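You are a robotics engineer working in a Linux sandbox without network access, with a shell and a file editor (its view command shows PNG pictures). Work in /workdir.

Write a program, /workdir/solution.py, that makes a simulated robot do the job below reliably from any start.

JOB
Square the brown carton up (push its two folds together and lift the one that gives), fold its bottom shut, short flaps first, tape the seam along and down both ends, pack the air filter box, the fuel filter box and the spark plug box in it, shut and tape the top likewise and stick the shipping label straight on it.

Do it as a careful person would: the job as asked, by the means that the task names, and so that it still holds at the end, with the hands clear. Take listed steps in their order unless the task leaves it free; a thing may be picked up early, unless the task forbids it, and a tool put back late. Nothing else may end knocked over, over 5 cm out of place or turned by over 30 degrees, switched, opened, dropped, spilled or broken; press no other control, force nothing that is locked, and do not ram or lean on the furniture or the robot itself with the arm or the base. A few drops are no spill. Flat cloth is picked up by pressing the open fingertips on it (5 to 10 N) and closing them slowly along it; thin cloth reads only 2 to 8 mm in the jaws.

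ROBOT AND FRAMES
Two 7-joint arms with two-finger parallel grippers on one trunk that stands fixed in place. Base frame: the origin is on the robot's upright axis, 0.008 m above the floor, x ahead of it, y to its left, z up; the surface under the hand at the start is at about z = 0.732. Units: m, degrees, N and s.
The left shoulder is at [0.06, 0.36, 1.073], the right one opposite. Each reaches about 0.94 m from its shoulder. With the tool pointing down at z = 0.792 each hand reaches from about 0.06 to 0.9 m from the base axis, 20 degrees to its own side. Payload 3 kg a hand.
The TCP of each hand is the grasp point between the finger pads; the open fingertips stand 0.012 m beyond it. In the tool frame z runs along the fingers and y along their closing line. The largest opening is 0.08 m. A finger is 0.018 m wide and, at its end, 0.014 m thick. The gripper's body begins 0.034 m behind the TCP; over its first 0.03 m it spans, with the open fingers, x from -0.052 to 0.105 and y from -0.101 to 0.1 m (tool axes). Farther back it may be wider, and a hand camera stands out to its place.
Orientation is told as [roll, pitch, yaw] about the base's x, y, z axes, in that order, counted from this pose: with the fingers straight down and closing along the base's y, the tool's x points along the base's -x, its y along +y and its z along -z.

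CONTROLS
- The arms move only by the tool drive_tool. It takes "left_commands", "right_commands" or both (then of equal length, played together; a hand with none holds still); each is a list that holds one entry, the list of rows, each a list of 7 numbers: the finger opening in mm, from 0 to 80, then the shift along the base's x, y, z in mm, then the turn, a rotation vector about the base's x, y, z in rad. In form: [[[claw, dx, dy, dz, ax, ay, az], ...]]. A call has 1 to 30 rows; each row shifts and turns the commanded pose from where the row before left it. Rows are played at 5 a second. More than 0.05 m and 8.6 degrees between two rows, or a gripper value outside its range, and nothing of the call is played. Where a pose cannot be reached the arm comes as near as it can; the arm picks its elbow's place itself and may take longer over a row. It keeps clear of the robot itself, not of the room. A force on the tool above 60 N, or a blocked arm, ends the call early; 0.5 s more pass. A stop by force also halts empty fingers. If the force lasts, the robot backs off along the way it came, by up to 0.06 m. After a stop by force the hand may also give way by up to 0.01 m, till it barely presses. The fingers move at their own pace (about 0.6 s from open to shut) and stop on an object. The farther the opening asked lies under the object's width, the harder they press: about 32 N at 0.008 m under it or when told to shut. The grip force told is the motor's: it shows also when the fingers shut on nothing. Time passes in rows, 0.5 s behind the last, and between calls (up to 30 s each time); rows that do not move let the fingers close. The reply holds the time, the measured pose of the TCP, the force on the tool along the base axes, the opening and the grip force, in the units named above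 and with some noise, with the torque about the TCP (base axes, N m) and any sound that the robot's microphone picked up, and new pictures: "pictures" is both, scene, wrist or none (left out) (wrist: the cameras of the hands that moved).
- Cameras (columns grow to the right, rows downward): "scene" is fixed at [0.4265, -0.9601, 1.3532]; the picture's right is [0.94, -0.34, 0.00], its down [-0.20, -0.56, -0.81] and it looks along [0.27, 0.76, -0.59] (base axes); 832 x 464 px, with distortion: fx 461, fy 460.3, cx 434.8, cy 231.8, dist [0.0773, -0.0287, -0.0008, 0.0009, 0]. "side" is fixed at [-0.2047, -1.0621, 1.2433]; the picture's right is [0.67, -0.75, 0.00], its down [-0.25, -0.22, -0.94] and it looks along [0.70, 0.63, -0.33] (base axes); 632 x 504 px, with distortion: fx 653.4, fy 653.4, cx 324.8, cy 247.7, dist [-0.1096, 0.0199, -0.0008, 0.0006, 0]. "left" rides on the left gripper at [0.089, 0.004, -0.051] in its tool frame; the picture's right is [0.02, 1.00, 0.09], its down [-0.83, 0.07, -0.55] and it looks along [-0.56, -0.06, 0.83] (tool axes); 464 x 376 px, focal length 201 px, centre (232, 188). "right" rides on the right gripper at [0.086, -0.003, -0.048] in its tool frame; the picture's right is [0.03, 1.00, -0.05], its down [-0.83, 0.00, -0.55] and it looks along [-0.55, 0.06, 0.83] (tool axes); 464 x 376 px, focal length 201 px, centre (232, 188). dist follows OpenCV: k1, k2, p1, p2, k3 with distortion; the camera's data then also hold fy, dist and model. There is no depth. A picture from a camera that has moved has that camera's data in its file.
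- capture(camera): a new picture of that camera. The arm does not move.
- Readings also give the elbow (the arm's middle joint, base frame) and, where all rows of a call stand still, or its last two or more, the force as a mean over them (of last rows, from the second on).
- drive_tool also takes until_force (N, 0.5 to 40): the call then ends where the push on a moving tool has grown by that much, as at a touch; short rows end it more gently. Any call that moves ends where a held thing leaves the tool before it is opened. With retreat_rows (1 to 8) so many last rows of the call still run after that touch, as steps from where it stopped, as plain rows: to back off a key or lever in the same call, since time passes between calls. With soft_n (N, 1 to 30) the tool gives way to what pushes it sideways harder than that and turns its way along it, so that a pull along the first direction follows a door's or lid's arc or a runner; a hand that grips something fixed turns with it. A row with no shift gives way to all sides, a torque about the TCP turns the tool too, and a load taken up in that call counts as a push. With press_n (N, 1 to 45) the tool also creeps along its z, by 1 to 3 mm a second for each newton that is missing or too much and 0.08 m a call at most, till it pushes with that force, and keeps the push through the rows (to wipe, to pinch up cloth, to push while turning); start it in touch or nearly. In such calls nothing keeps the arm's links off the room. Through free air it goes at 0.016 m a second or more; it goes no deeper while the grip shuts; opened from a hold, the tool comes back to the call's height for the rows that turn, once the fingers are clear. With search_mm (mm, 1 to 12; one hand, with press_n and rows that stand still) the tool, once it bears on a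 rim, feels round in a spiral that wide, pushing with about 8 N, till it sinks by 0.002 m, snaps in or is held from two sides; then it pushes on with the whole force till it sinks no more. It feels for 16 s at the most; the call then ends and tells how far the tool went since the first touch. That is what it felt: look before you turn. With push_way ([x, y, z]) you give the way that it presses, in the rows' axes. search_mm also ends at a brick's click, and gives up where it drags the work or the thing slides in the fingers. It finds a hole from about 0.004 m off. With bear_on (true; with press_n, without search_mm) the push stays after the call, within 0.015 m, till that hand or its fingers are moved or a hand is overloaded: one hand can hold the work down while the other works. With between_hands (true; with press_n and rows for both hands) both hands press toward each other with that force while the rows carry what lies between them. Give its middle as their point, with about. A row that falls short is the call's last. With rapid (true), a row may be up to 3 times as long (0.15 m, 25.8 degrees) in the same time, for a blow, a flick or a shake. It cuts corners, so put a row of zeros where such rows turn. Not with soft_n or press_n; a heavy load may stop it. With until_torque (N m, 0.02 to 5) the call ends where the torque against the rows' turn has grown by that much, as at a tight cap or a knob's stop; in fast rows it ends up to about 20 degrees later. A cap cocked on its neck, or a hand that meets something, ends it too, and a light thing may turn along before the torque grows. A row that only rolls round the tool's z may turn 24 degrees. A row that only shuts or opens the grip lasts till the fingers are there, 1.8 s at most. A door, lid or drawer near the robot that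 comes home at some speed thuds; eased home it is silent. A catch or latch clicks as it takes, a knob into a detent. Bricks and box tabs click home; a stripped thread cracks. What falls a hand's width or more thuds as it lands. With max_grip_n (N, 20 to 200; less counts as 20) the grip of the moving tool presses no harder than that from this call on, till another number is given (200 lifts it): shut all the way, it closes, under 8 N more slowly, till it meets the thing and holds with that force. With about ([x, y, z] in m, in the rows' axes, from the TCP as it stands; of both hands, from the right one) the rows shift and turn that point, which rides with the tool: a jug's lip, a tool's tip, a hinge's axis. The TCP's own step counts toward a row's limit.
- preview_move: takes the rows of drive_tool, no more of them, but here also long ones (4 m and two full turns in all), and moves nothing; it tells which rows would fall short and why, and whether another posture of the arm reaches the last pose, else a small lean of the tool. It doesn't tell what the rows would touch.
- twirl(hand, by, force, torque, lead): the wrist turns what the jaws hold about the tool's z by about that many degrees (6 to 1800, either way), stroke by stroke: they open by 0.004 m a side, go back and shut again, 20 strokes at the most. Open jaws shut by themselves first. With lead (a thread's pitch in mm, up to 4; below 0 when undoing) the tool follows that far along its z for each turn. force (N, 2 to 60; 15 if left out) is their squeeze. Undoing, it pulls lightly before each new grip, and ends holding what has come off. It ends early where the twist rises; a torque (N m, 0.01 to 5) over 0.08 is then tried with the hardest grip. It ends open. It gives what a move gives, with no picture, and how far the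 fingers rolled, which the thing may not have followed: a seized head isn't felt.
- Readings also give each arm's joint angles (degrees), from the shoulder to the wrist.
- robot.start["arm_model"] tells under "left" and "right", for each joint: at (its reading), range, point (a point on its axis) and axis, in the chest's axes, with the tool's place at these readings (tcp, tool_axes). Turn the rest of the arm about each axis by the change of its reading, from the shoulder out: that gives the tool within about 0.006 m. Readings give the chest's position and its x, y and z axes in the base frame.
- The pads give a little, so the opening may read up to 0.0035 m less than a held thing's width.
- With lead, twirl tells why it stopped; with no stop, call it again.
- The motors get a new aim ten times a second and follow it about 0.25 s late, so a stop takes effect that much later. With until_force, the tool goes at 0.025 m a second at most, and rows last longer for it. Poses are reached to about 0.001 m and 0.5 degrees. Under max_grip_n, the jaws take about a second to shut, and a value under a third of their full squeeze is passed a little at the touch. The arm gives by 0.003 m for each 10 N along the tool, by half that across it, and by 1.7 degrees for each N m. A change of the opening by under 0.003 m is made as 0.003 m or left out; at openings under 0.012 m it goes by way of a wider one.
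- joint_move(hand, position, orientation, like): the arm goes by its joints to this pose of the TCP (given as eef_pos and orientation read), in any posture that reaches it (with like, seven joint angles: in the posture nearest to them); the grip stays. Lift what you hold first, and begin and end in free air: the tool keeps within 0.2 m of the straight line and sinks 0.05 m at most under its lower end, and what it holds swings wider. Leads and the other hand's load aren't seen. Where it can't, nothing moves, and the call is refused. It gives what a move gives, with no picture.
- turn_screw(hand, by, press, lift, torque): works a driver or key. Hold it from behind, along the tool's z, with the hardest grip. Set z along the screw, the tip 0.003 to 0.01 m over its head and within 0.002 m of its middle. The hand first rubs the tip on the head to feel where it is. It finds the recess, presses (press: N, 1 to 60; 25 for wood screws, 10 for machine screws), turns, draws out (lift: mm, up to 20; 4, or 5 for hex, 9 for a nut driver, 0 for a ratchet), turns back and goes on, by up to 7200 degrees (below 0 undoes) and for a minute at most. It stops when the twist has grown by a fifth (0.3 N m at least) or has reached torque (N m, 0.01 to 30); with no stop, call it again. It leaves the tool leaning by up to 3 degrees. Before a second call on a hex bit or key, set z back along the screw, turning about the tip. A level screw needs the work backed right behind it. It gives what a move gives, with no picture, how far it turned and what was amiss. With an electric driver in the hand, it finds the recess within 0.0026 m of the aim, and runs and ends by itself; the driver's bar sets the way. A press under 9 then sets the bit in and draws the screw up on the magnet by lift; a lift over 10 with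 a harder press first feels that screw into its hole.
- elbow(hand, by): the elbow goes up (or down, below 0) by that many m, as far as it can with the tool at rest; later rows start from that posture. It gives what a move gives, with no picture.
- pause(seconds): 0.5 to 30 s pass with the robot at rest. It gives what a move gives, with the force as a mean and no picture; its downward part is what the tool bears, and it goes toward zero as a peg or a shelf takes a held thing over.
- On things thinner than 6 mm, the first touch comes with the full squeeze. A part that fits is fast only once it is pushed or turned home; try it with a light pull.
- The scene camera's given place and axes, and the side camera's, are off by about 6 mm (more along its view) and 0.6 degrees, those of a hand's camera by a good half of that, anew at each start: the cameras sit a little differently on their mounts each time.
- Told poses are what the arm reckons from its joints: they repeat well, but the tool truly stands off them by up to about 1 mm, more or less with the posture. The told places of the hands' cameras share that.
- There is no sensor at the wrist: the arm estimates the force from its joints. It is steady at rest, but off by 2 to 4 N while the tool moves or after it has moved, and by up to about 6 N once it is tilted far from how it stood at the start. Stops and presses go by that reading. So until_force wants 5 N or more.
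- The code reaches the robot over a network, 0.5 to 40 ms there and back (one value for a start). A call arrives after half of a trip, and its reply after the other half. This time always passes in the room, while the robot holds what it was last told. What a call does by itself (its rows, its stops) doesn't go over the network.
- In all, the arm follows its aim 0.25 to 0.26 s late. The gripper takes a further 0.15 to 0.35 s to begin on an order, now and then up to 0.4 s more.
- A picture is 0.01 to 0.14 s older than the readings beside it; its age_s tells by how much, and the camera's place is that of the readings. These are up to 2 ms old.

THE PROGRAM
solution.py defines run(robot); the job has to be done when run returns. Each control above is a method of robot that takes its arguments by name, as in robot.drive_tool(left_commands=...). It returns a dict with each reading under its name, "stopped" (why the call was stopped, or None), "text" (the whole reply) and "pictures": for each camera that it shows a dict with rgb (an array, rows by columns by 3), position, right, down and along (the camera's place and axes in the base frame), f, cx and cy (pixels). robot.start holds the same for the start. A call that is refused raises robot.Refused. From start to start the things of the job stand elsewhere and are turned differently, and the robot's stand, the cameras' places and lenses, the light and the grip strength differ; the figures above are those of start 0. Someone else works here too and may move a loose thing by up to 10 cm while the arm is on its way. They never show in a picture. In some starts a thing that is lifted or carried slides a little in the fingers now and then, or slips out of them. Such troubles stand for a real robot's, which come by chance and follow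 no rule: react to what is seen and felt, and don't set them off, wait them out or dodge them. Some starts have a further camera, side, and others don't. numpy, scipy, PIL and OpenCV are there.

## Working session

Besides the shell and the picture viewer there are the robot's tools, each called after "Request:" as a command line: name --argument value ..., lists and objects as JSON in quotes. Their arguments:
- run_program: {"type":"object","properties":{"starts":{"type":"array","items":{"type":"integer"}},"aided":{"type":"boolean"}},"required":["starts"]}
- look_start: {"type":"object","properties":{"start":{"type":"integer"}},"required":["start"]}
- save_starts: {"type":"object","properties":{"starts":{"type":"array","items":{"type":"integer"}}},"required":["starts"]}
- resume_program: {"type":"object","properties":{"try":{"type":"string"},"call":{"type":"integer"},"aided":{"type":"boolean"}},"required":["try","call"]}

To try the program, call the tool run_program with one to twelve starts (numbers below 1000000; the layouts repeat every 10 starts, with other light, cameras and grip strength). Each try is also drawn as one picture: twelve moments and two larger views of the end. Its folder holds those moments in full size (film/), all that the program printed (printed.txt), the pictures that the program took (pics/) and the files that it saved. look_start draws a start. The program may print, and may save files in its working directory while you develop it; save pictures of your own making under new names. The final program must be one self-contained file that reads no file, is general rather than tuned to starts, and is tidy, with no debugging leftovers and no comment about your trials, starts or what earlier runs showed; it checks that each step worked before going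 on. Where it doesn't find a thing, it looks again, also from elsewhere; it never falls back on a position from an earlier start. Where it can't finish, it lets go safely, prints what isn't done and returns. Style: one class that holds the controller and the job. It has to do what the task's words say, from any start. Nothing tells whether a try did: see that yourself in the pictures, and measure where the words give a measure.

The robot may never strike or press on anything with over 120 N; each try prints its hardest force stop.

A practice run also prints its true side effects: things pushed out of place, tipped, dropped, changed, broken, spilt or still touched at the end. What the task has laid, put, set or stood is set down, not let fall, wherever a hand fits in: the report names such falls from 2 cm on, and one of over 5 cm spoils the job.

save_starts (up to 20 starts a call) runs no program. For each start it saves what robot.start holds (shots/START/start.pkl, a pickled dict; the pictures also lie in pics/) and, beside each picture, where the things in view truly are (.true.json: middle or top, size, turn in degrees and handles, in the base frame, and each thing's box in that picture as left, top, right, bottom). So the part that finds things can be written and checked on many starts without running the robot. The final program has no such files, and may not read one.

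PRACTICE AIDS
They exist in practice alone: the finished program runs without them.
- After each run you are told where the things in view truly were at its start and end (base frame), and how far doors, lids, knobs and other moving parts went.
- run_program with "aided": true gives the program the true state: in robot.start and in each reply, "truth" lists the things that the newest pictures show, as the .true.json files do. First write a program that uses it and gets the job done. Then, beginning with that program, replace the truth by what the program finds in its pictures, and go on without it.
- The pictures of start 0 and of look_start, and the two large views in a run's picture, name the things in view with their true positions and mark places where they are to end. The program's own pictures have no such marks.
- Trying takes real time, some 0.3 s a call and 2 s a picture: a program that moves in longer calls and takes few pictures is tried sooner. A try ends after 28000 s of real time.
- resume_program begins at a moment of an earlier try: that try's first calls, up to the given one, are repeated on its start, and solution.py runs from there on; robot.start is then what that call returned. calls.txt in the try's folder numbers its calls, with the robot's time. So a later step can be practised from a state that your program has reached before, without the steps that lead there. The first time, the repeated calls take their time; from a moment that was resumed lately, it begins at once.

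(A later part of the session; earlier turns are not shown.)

```bash
cd /workdir && ls && wc -l src/*.py && ls runs 2>/dev/null | tail -20
```

```text
__pycache__
build.sh
dev
gp.py
lg.sh
lg2.sh
mk.sh
mont.py
pics
rp.py
runs
shots
sm.sh
solution.py
src
start0
summ.py
tp.py
tw.py
   247 src/a_base.py
   210 src/b_paths.py
   316 src/c_vision.py
   188 src/d_control.py
   270 src/e_seeing.py
   155 src/f_planning.py
   198 src/g_handling.py
   502 src/h_job.py
  2086 total
111_start109
112_start107
113_start107
114_start107
114_start110
114_start111
114_start112
114_start113
114_start114
114_start115
114_start116
114_start118
114_start119
115_start115
116_start115
117_start115
118_start110
118_start114
118_start115
118_start116
```

```bash
cd /workdir && cat src/a_base.py src/d_control.py
```

```text
"""Erects a flat carton, tapes its bottom, packs three boxes, tapes its top and labels it."""
import contextlib
import itertools

import cv2
import numpy as np
from scipy import ndimage, optimize
from scipy.spatial.transform import Rotation

X, Y, Z = np.eye(3)
LEVEL = np.array([1.0, 1.0, 0.0])
HANDS = ('left', 'right')
SIDE = {'left': 1, 'right': -1}
OTHER = {'left': 'right', 'right': 'left'}
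IMPOSSIBLE = 6  # the cost from which a planned grip isn't tried

# The robot. Spheres are (x, y, z, radius) in the frame of the tool or of the forearm.
TOOL_DOWN = np.diag([-1.0, 1.0, -1.0])
SHOULDER = {hand: np.array([0.06, 0.36 * SIDE[hand], 1.073]) for hand in HANDS}
UPPER_ARM, FOREARM, WRIST = np.array([[0.0825, 0, 0.316], [-0.0825, 0, 0.384], [-0.088, 0, 0.207]])
JOINT_LOW, JOINT_HIGH = np.radians([[-164, -99, -164, 26, -164, -33, -209], [164, 99, 164, 174, 164, 179, 119]])
TIP, TIP_HALF, TIP_THICK = 0.0117, 0.0087, 0.0125
STIFFNESS = 2500
HAND_SPHERES = np.array(
    [(0.002, y, z, 0.027) for y in (-0.078, -0.04, 0, 0.04, 0.078) for z in (-0.062, -0.095)]
    + [(-0.034, 0, -0.065, 0.024), (0.094, 0, -0.066, 0.02), (0.055, 0, -0.088, 0.012), (0, -0.055, -0.135, 0.03),
       (0, 0, -0.14, 0.046), (0, 0, -0.19, 0.048), (0, 0, -0.24, 0.05)])
FOREARM_SPHERES = np.array([(0, 0, 0, 0.056), (0, 0.085, 0, 0.05), (0, 0.085, -0.08, 0.04),
                            (0, 0.05, -0.17, 0.05), (0, 0, -0.25, 0.06), (0.08, 0, -0.38, 0.08)])

# The carton: inside length and width, flap depth, card thickness, and creases from the middle.
LENGTH, WIDTH, FLAP, CARD = 0.22, 0.15, 0.075, 0.0034
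LONG_CREASE, SHORT_CREASE = 0.0505, 0.047
END_WALL, SIDE_WALL = (LENGTH + CARD) / 2, (WIDTH + CARD) / 2
LID = LONG_CREASE + CARD / 2
ON_FLAPS, ON_SIDE, ON_END = LONG_CREASE + FLAP, WIDTH / 2 + CARD, LENGTH / 2 + CARD
TAPE_END, FLAT_ANGLE, QUARTER_TURN = 0.044, 2, 70

# The tape gun as it lies: from the table under the handle's middle, x toward the head and z up.
GUN_HEIGHT, ROLLER_RADIUS = 0.029, 0.012
TAPE_REACH = ON_END + ROLLER_RADIUS
GUN_ROLL, GUN_ROLLER = np.array([[0.1305, 0.0285, GUN_HEIGHT], [0.2342, -0.0328, GUN_HEIGHT]])
# The ways it can lie, by its handle's height, slope and roll: flat, on its edge, upside down and on its roll.
GUN_STANCES = (GUN_HEIGHT, 0, 0), (0.042, 0, 90), (0.026, 2, 180), (0.032, 22, -90)
UPSIDE_DOWN = 2

GOODS = {'spark plug box': np.array([0.085, 0.028, 0.028]),
         'air filter box': np.array([0.11, 0.055, 0.04]),
         'fuel filter box': np.array([0.07, 0.042, 0.04])}
THINGS = ('carton', 'gun', 'feeder', 'board', *GOODS)
STANCES = {'gun': (0, 1, 2, 3), 'spark plug box': (0, 2), 'air filter box': (0, 1, 2), 'fuel filter box': (0, 2)}
LABEL, FEEDER, LABEL_OVERHANG = np.array([0.114, 0.076, 0.0]), np.array([0.118, 0.12, 0.075]), 0.026


# ---------------------------------------------------------------- geometry
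# A pose is (position, axes), a waypoint (position, axes, opening in mm), a box (middle, axes, half sizes).

def unit(v):
    return np.asarray(v, float) / np.linalg.norm(v, axis=-1, keepdims=True)


def cos(degrees):
    return np.cos(np.radians(degrees))


def sin(degrees):
    return np.sin(np.radians(degrees))


def turn(axis, degrees):
    return Rotation.from_rotvec(unit(axis) * np.radians(degrees)).as_matrix()


def rotvec(axes):
    return Rotation.from_matrix(axes).as_rotvec()


def heading(v):
    return np.degrees(np.arctan2(v[1], v[0]))


def wrap(degrees, about=0.0, period=360.0):
    return (degrees - about + period / 2) % period - period / 2 + about


def aim(z, x):
    """Axes with the given z, and with x as near to the given one as can be."""
    z = unit(z)
    x = unit(x - z * (x @ z))
    return np.column_stack([x, np.cross(z, x), z])


def within(frame, thing):
    """A pose, waypoint or box that is told in a frame, told outside of it."""
    return (frame[0] + frame[1] @ thing[0], frame[1] @ thing[1], *thing[2:])


def inverse(pose):
    return -pose[1].T @ pose[0], pose[1].T


def placed(frame, paths):
    return {hand: [within(frame, point) for point in path] for hand, path in paths.items()}


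def blend(a, b, share):
    swing = Rotation.from_rotvec(rotvec(b[1] @ a[1].T) * share).as_matrix()
    return (a[0] + (b[0] - a[0]) * share, swing @ a[1], *b[2:])


def apart(a, b):
    """How far two poses differ, a turn counted by the way that it gives at a hand's length."""
    return np.hypot(np.linalg.norm(a[0] - b[0]), 0.1 * np.linalg.norm(rotvec(a[1] @ b[1].T)))


def shifted(point, by):
    return (point[0] + by, *point[1:])


def opened(point, opening):
    return point[0], point[1], opening


def filled(box, radius=0.012):
    """Spheres that stand for a box."""
    middle, axes, half = box
    inner = np.maximum(np.asarray(half) - radius, 0)
    grid = np.array(list(itertools.product(*[np.linspace(-h, h, int(np.ceil(h / 0.02)) + 1) for h in inner])))
    return np.column_stack([middle + grid @ axes.T, np.full(len(grid), radius * 1.2)])


def placed_spheres(frame, spheres):
    return np.column_stack([frame[0] + spheres[:, :3] @ frame[1].T, spheres[:, 3]])


def distances(spheres, boxes):
    """The distance from each sphere to the nearest box."""
    least = np.ones(np.shape(spheres)[:-1])
    for middle, axes, half in boxes:
        over = np.abs((spheres[..., :3] - middle) @ axes) - half
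        distance = np.linalg.norm(np.maximum(over, 0), axis=-1) + np.minimum(over.max(-1), 0)
        least = np.minimum(least, distance - spheres[..., 3])
    return least


def clearance(spheres, boxes):
    return distances(spheres, boxes).min(initial=1)


def separation(spheres, others):
    """The least distance from each set of spheres to some other spheres."""
    spheres = spheres[..., None, :]
    return (np.linalg.norm(spheres[..., :3] - others[:, :3], axis=-1) - spheres[..., 3] - others[:, 3]).min((-1, -2))


# ---------------------------------------------------------------- kinematics

def joint_turn(angle, about):
    i, j = (about + 1) % 3, (about + 2) % 3
    axes = np.zeros(np.shape(angle) + (3, 3))
    axes[..., about, about] = 1
    axes[..., i, i] = axes[..., j, j] = np.cos(angle)
    axes[..., j, i] = np.sin(angle)
    axes[..., i, j] = -axes[..., j, i]
    return axes


def arm_frames(hand, joints):
    """The poses of the forearm, at the wrist, and of the tool."""
    q = np.moveaxis(joints * np.array([-SIDE[hand], 1] * 4)[:7], -1, 0)
    upper = joint_turn(q[0], 2) @ joint_turn(q[1], 1) @ joint_turn(q[2], 2)
    lower = upper @ joint_turn(q[3], 1)
    wrist = SHOULDER[hand] + upper @ UPPER_ARM + lower @ FOREARM
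    forearm = lower @ joint_turn(q[4], 2)
    bent = forearm @ joint_turn(q[5], 1)
    return (wrist, forearm), (wrist + bent @ WRIST, bent @ joint_turn(q[6], 2))


def arm_spheres(hand, joints, opening=80, load=()):
    """Spheres that stand for the forearm, the hand and its load, for each row of joints."""
    fingers = [(0, side * (opening / 2000 + y), z, r) for side in (-1, 1)
               for y, z, r in ((0.006, 0.002, 0.0095), (0.015, -0.022, 0.013))]
    parts = []
    for (place, axes), spheres in zip(arm_frames(hand, joints), (FOREARM_SPHERES, np.array([*HAND_SPHERES, *load, *fingers]))):
        middles = place[:, None] + spheres[:, :3] @ axes.transpose(0, 2, 1)
        parts.append(np.dstack([middles, np.broadcast_to(spheres[:, 3], middles.shape[:2])]))
    return np.concatenate(parts, axis=1)


def postures(hand, path, count=110):
    """For each pose, postures that are sampled along the last joint, and their strain (infinite if void)."""
    sense = -SIDE[hand]
    place = np.array([point[0] for point in path]) - SHOULDER[hand]
    q7 = np.tile(np.linspace(JOINT_LOW[6], JOINT_HIGH[6], count), 2)
    bent = np.array([point[1] for point in path])[:, None] @ joint_turn(-sense * q7, 2)
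    reach = np.einsum('pnij,pi->pnj', bent, place) - WRIST
    a, b = np.linalg.norm(UPPER_ARM), np.linalg.norm(FOREARM)
    cos4 = ((reach ** 2).sum(-1) - a * a - b * b) / (2 * a * b)
    q4 = np.arccos(UPPER_ARM @ FOREARM / a / b) + np.arccos(np.clip(cos4, -1, 1))
    arm = joint_turn(-q4, 1) @ UPPER_ARM + FOREARM
    sin5 = -reach[..., 1] / arm[..., 0]
    q5 = np.arcsin(np.clip(sin5, -1, 1))
    q5[:, count:] = np.pi - q5[:, count:]
    q6 = np.arctan2(arm[..., 0] * np.cos(q5), arm[..., 2]) - np.arctan2(reach[..., 0], reach[..., 2])
    upper = bent @ joint_turn(-q6, 1) @ joint_turn(-q5, 2) @ joint_turn(-q4, 1)
    flip = np.where(upper[..., 0, 2] - upper[..., 2, 0] >= 0, 1, -1)
    joints = np.stack([sense * np.arctan2(flip * upper[..., 1, 2], flip * upper[..., 0, 2]),
                       flip * np.arccos(np.clip(upper[..., 2, 2], -1, 1)),
                       sense * np.arctan2(flip * upper[..., 2, 1], -flip * upper[..., 2, 0]),
                       q4, sense * q5, q6, np.broadcast_to(q7, q6.shape)], -1)
    joints = wrap(joints, (JOINT_LOW + JOINT_HIGH) / 2, 2 * np.pi)
    margin = np.degrees(np.minimum(joints - JOINT_LOW, JOINT_HIGH - joints))
    strain = (np.maximum(1 - margin / 25, 0) ** 2).sum(-1) + 0.3 * upper[..., 2, 1] ** 2 + 0.02 * joints[..., 2] ** 2
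    strain += 4 * np.maximum(0.2 - upper[..., 2, 2], 0)
    return joints, np.where((np.abs(cos4) < 1) & (np.abs(sin5) < 1) & (margin.min(-1) > 2), strain, np.inf)


def easiest(hand, path, count=110):
    """The easiest posture for each pose by itself, and its strain."""
    joints, strain = postures(hand, path, count)
    best = (np.arange(len(path)), strain.argmin(1))
    return joints[best], strain[best]


def within_reach(hand, pose):
    """The pose drawn toward the shoulder as far as reach asks."""
    choices = [shifted(pose, unit((SHOULDER[hand] - pose[0]) * LEVEL) * d) for d in np.arange(0, 0.14, 0.01)]
    joints, strain = easiest(hand, choices)
    return choices[np.argmax(np.isfinite(strain) & (joints[:, 3] > JOINT_LOW[3] + 0.2))]


def raised(hand, pose, level):
    return within_reach(hand, shifted(pose, (level - pose[0][2]) * Z)) if level > pose[0][2] else pose


def first_posture(hand, path, now, other_arm, inertia=0.01):
    """The posture at the first pose that keeps off the other arm and from which the rest of the path follows easily."""
    joints, strain = postures(hand, path, 220)
    layers = [(q[np.isfinite(s)], s[np.isfinite(s)]) for q, s in zip(joints, strain)]
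    if not len(layers[0][0]):
        raise RuntimeError(f'a place is out of reach of the {hand} hand')
    later, cost = None, 0
    for q, s in reversed([layer for layer in layers if len(layer[0])]):
        cost = s if later is None else s + (cost + 0.3 * ((q[:, None] - later) ** 2).sum(-1)).min(1)
        later = q
    near = np.maximum(0.12 - separation(arm_spheres(hand, later)[:, :len(FOREARM_SPHERES)], other_arm), 0)
    return later[np.argmin(cost + (near / 0.1) ** 2 + inertia * ((later - now) ** 2).sum(-1))]


class CartonPacker:
    """The controller and the job. A step that fails raises RuntimeError."""

    def __init__(self, robot):
        self.robot = robot
        self.reading = robot.start
        self.heard = ''
        self.aimed = {hand: (*self.pose(hand), 80) for hand in HANDS}
        self.mount = {hand: within(inverse(self.pose(hand)), camera_pose(robot.start['pictures'][hand])) for hand in HANDS}
        self.camera_error = {hand: np.zeros(6) for hand in HANDS}
        self.balance = {}
        self.held = {}
        self.table = 0.74
        self.table_edges = []
        self.frames, self.boxes, self.homes = {}, {}, {}
        self.forms = {'carton': [FLAT_ANGLE], 'gun': [], 'feeder': [], 'label': [], 'board': [], **{name: [1] for name in GOODS}}
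        self.stances = dict.fromkeys(self.forms, 0)
        self.middle = 0
        self.flaws = []
        self.clinging = set()
        self.squaring_place = self.work_place = self.gun_rest = self.swept = None

    # ------------------------------------------------------------ readings

    def call(self, control, **arguments):
        try:
            reply = getattr(self.robot, control)(**arguments)
        except self.robot.Refused as refusal:
            raise RuntimeError(f'{control} was refused: {refusal}') from None
        if 'left_eef_pos' in reply:
            self.reading = reply
        self.heard += ' '.join(line for line in reply['text'].splitlines() if 'heard' in line)
        return reply

    def pose(self, hand):
        turned = Rotation.from_euler('xyz', self.reading[hand + '_orientation'], degrees=True)
        return np.array(self.reading[hand + '_eef_pos']), turned.as_matrix() @ TOOL_DOWN

    def joints(self, hand):
        return np.radians(self.reading[hand + '_joint angles'])

    def force(self, hand):
        return np.array(self.reading[hand + '_ft_force'])

    def squeeze(self, hand):
        return self.reading[hand + '_grasp_force']

    def gap(self, hand):
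        return self.reading[hand + '_finger_gap']

    # ------------------------------------------------------------ motion

    def move(self, paths, step=0.04, swing=8.0, hold=0, slack=0.014, **options):
        """Takes the hands through their waypoints together. Returns whether a guard stopped them."""
        rows = {hand: [] for hand in paths}
        aimed = dict(self.aimed)
        for i in range(max(map(len, paths.values()))):
            goals = {hand: path[min(i, len(path) - 1)] for hand, path in paths.items()}
            legs = {hand: (goal[0] - aimed[hand][0], rotvec(goal[1] @ aimed[hand][1].T)) for hand, goal in goals.items()}
            count = int(np.ceil(max(max(np.linalg.norm(shift) / step, np.degrees(np.linalg.norm(spin)) / swing, 1)
                                    for shift, spin in legs.values()) - 1e-6))
            for hand, (shift, spin) in legs.items():
                aimed[hand] = (*goals[hand], aimed[hand][2])[:3]
                rows[hand] += [np.r_[aimed[hand][2], shift * 1000 / count, spin / count].tolist()] * count
        for hand in paths:
            rows[hand] += [[float(aimed[hand][2])] + [0.0] * 6] * hold
        self.aimed = aimed
        for first in range(0, len(rows[hand]), 30):
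            reply = self.call('drive_tool', **{h + '_commands': [rows[h][first:first + 30]] for h in paths}, **options)
            why = reply['stopped']
            for hand in HANDS:
                if why or hand + ' hand out of reach' in reply['text']:
                    self.aimed = {**self.aimed, hand: (*self.pose(hand), aimed[hand][2])}
            if why and 'left the tool' in why or not self.still_holds():
                self.lose_load()
                raise RuntimeError('it slipped out of the fingers')
            if why and 'until_force' in options and 'limit' not in why:
                return True
            if why:
                raise RuntimeError(why.split(' (the readings')[0])
        for hand in paths:
            if apart(self.aimed[hand], aimed[hand]) > slack:
                raise RuntimeError(f'the {hand} hand fell short of its aim')
        return False

    def still_holds(self):
        """Whether the fingers feel what they were holding; a grip that reads slack is read once more."""
        if any(self.squeeze(hand) < 0.4 for hand in self.held):
            self.call('pause', seconds=1)
        return all(self.squeeze(hand) >= 0.4 for hand in self.held)

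    def lose_load(self):
        """What was held is taken to lie under the hand until it is found again."""
        for hand, (name, grip) in self.held.items():
            self.note(name, self.resting(name, place_of(within(self.pose(hand), inverse(grip)))))
        self.held = {}

    def nudge(self, hand, by, **options):
        return self.move({hand: [shifted(self.aimed[hand], by)]}, **options)

    def grip(self, hand, opening, force=200):
        self.move({hand: [opened(self.aimed[hand], opening)]}, hold=2, max_grip_n=force)

    def obstacles(self, *left_out):
        return [box for name, boxes in self.boxes.items() if name not in left_out for box in boxes]

    def arm(self, hand, joints):
        """The spheres of an arm with what it holds, for each row of joints. The gun is given room to sag in the fingers."""
        load = ()
        if hand in self.held:
            name, grip = self.held[hand]
            load = np.vstack([filled(within(inverse(grip), box)) for box in self.model(name, self.forms[name])[2]])
            if name == 'gun':
                load = np.vstack([load, placed_spheres((0 * X, turn(grip[1][1], 11)), load)])
        return arm_spheres(hand, joints, self.aimed[hand][2], load)

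    def arm_now(self, hand):
        return self.arm(hand, self.joints(hand)[None])[0]

    def route(self, hand, path):
        """The lowest way to the start of a path that is clear, or else the clearest, and its distance from the other arm."""
        now, other = self.joints(hand), self.arm_now(OTHER[hand])
        obstacles = self.obstacles(*[name for name, _ in self.held.values()])
        wound = (now[6] - np.clip(now[6], JOINT_LOW[6] + 0.6, JOINT_HIGH[6] - 0.6)) * (hand not in self.held)
        start = within(self.aimed[hand], (0 * X, joint_turn(SIDE[hand] * wound, 2), self.aimed[hand][2]))

        def way(leave, arrive):
            up, over = raised(hand, start, leave), raised(hand, path[0], arrive)
            begin = now if leave <= self.aimed[hand][0][2] else first_posture(hand, [up], now, other, 10)
            joints = np.linspace(begin, first_posture(hand, [over] + path, now, other), 25)
            spheres, (places, axes) = self.arm(hand, joints), arm_frames(hand, joints)[1]
            if hand in self.held:
                sag = (np.linspace(up[0], over[0], 25) - places) * Z
                places, spheres[..., :3] = places + sag, spheres[..., :3] + sag[:, None]
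            distance = separation(np.vstack([*spheres, spheres[-1] + np.r_[path[0][0] - over[0], 0]]), other)
            room = min(clearance(spheres, obstacles), (spheres[..., 2] - spheres[..., 3]).min() - self.table + 0.01)
            return min(room, 0.025) + min(distance, 0.025), distance, up, list(zip(places, axes))[3:-1:3] + [over], joints[-1]

        levels, ways = self.table + np.r_[0, np.arange(0.12, 0.5, 0.04)], []
        for level in levels:
            ways.append(way(level, level))
            if ways[-1][0] == 0.05:
                break
        top = np.argmax([merit for merit, *_ in ways])
        lower = (way(*ends) for low in levels[:top] for ends in ((levels[top], low), (low, levels[top])) if hand in self.held)
        return next((choice for choice in lower if choice[0] >= ways[top][0]), ways[top])[1:]

    def travel(self, hand, path, beside=False):
        """Goes through free air to the start of a path. The other arm makes way, unless it is at work."""
        path = [(*path[i], self.aimed[hand][2])[:3] for i in np.unique(np.linspace(0, len(path) - 1, 5).astype(int))]
        distance, up, across, posture = self.route(hand, path)
        joints, strain = easiest(hand, path)
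        ahead = self.arm(hand, joints[np.isfinite(strain)]).reshape(-1, 4)
        for aside in () if beside or OTHER[hand] in self.held else (0.42, 0.7):
            if distance < 0.05 or len(ahead) and separation(ahead, self.arm_now(OTHER[hand])) < 0.05:
                self.retire(OTHER[hand], aside)
                distance, up, across, posture = self.route(hand, path)
        if up[0][2] > self.aimed[hand][0][2] + 0.001:
            self.move({hand: [up]}, slack=0.06)
        if hand in self.held or apart(up, across[-1]) < 0.05 or not self.swing_to(hand, across[-1], posture):
            if distance < 0:
                raise RuntimeError('the arms are in each other\'s way')
            between = [within_reach(hand, pose) for pose in across[:-1] if apart(up, across[-1]) > 0.05]
            self.move({hand: between + across[-1:]}, step=0.025, slack=0.04)
        if apart(self.aimed[hand], path[0]) > 0.0001 or self.aimed[hand][2] != path[0][2]:
            self.move({hand: [opened(self.aimed[hand], path[0][2]), path[0]]})

    def swing_to(self, hand, pose, posture):
        angles = Rotation.from_matrix(pose[1] @ TOOL_DOWN).as_euler('xyz', degrees=True)
        try:
            reply = self.call('joint_move', hand=hand, position=pose[0].tolist(), orientation=angles.tolist(),
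                              like=np.degrees(posture).tolist())
        except RuntimeError:
            return False
        self.aimed[hand] = opened(self.pose(hand) if reply['stopped'] else pose, self.aimed[hand][2])
        if reply['stopped']:
            raise RuntimeError(reply['stopped'])
        return True

    def travel_both(self, paths):
        self.travel('left', paths['left'])
        self.travel('right', paths['right'], beside=True)
        self.confirm_carton()

    def retire(self, hand, aside=0.42):
        self.travel(hand, [(np.array([0.45, aside * SIDE[hand], 1.04]), TOOL_DOWN, 80)], beside=True)
```

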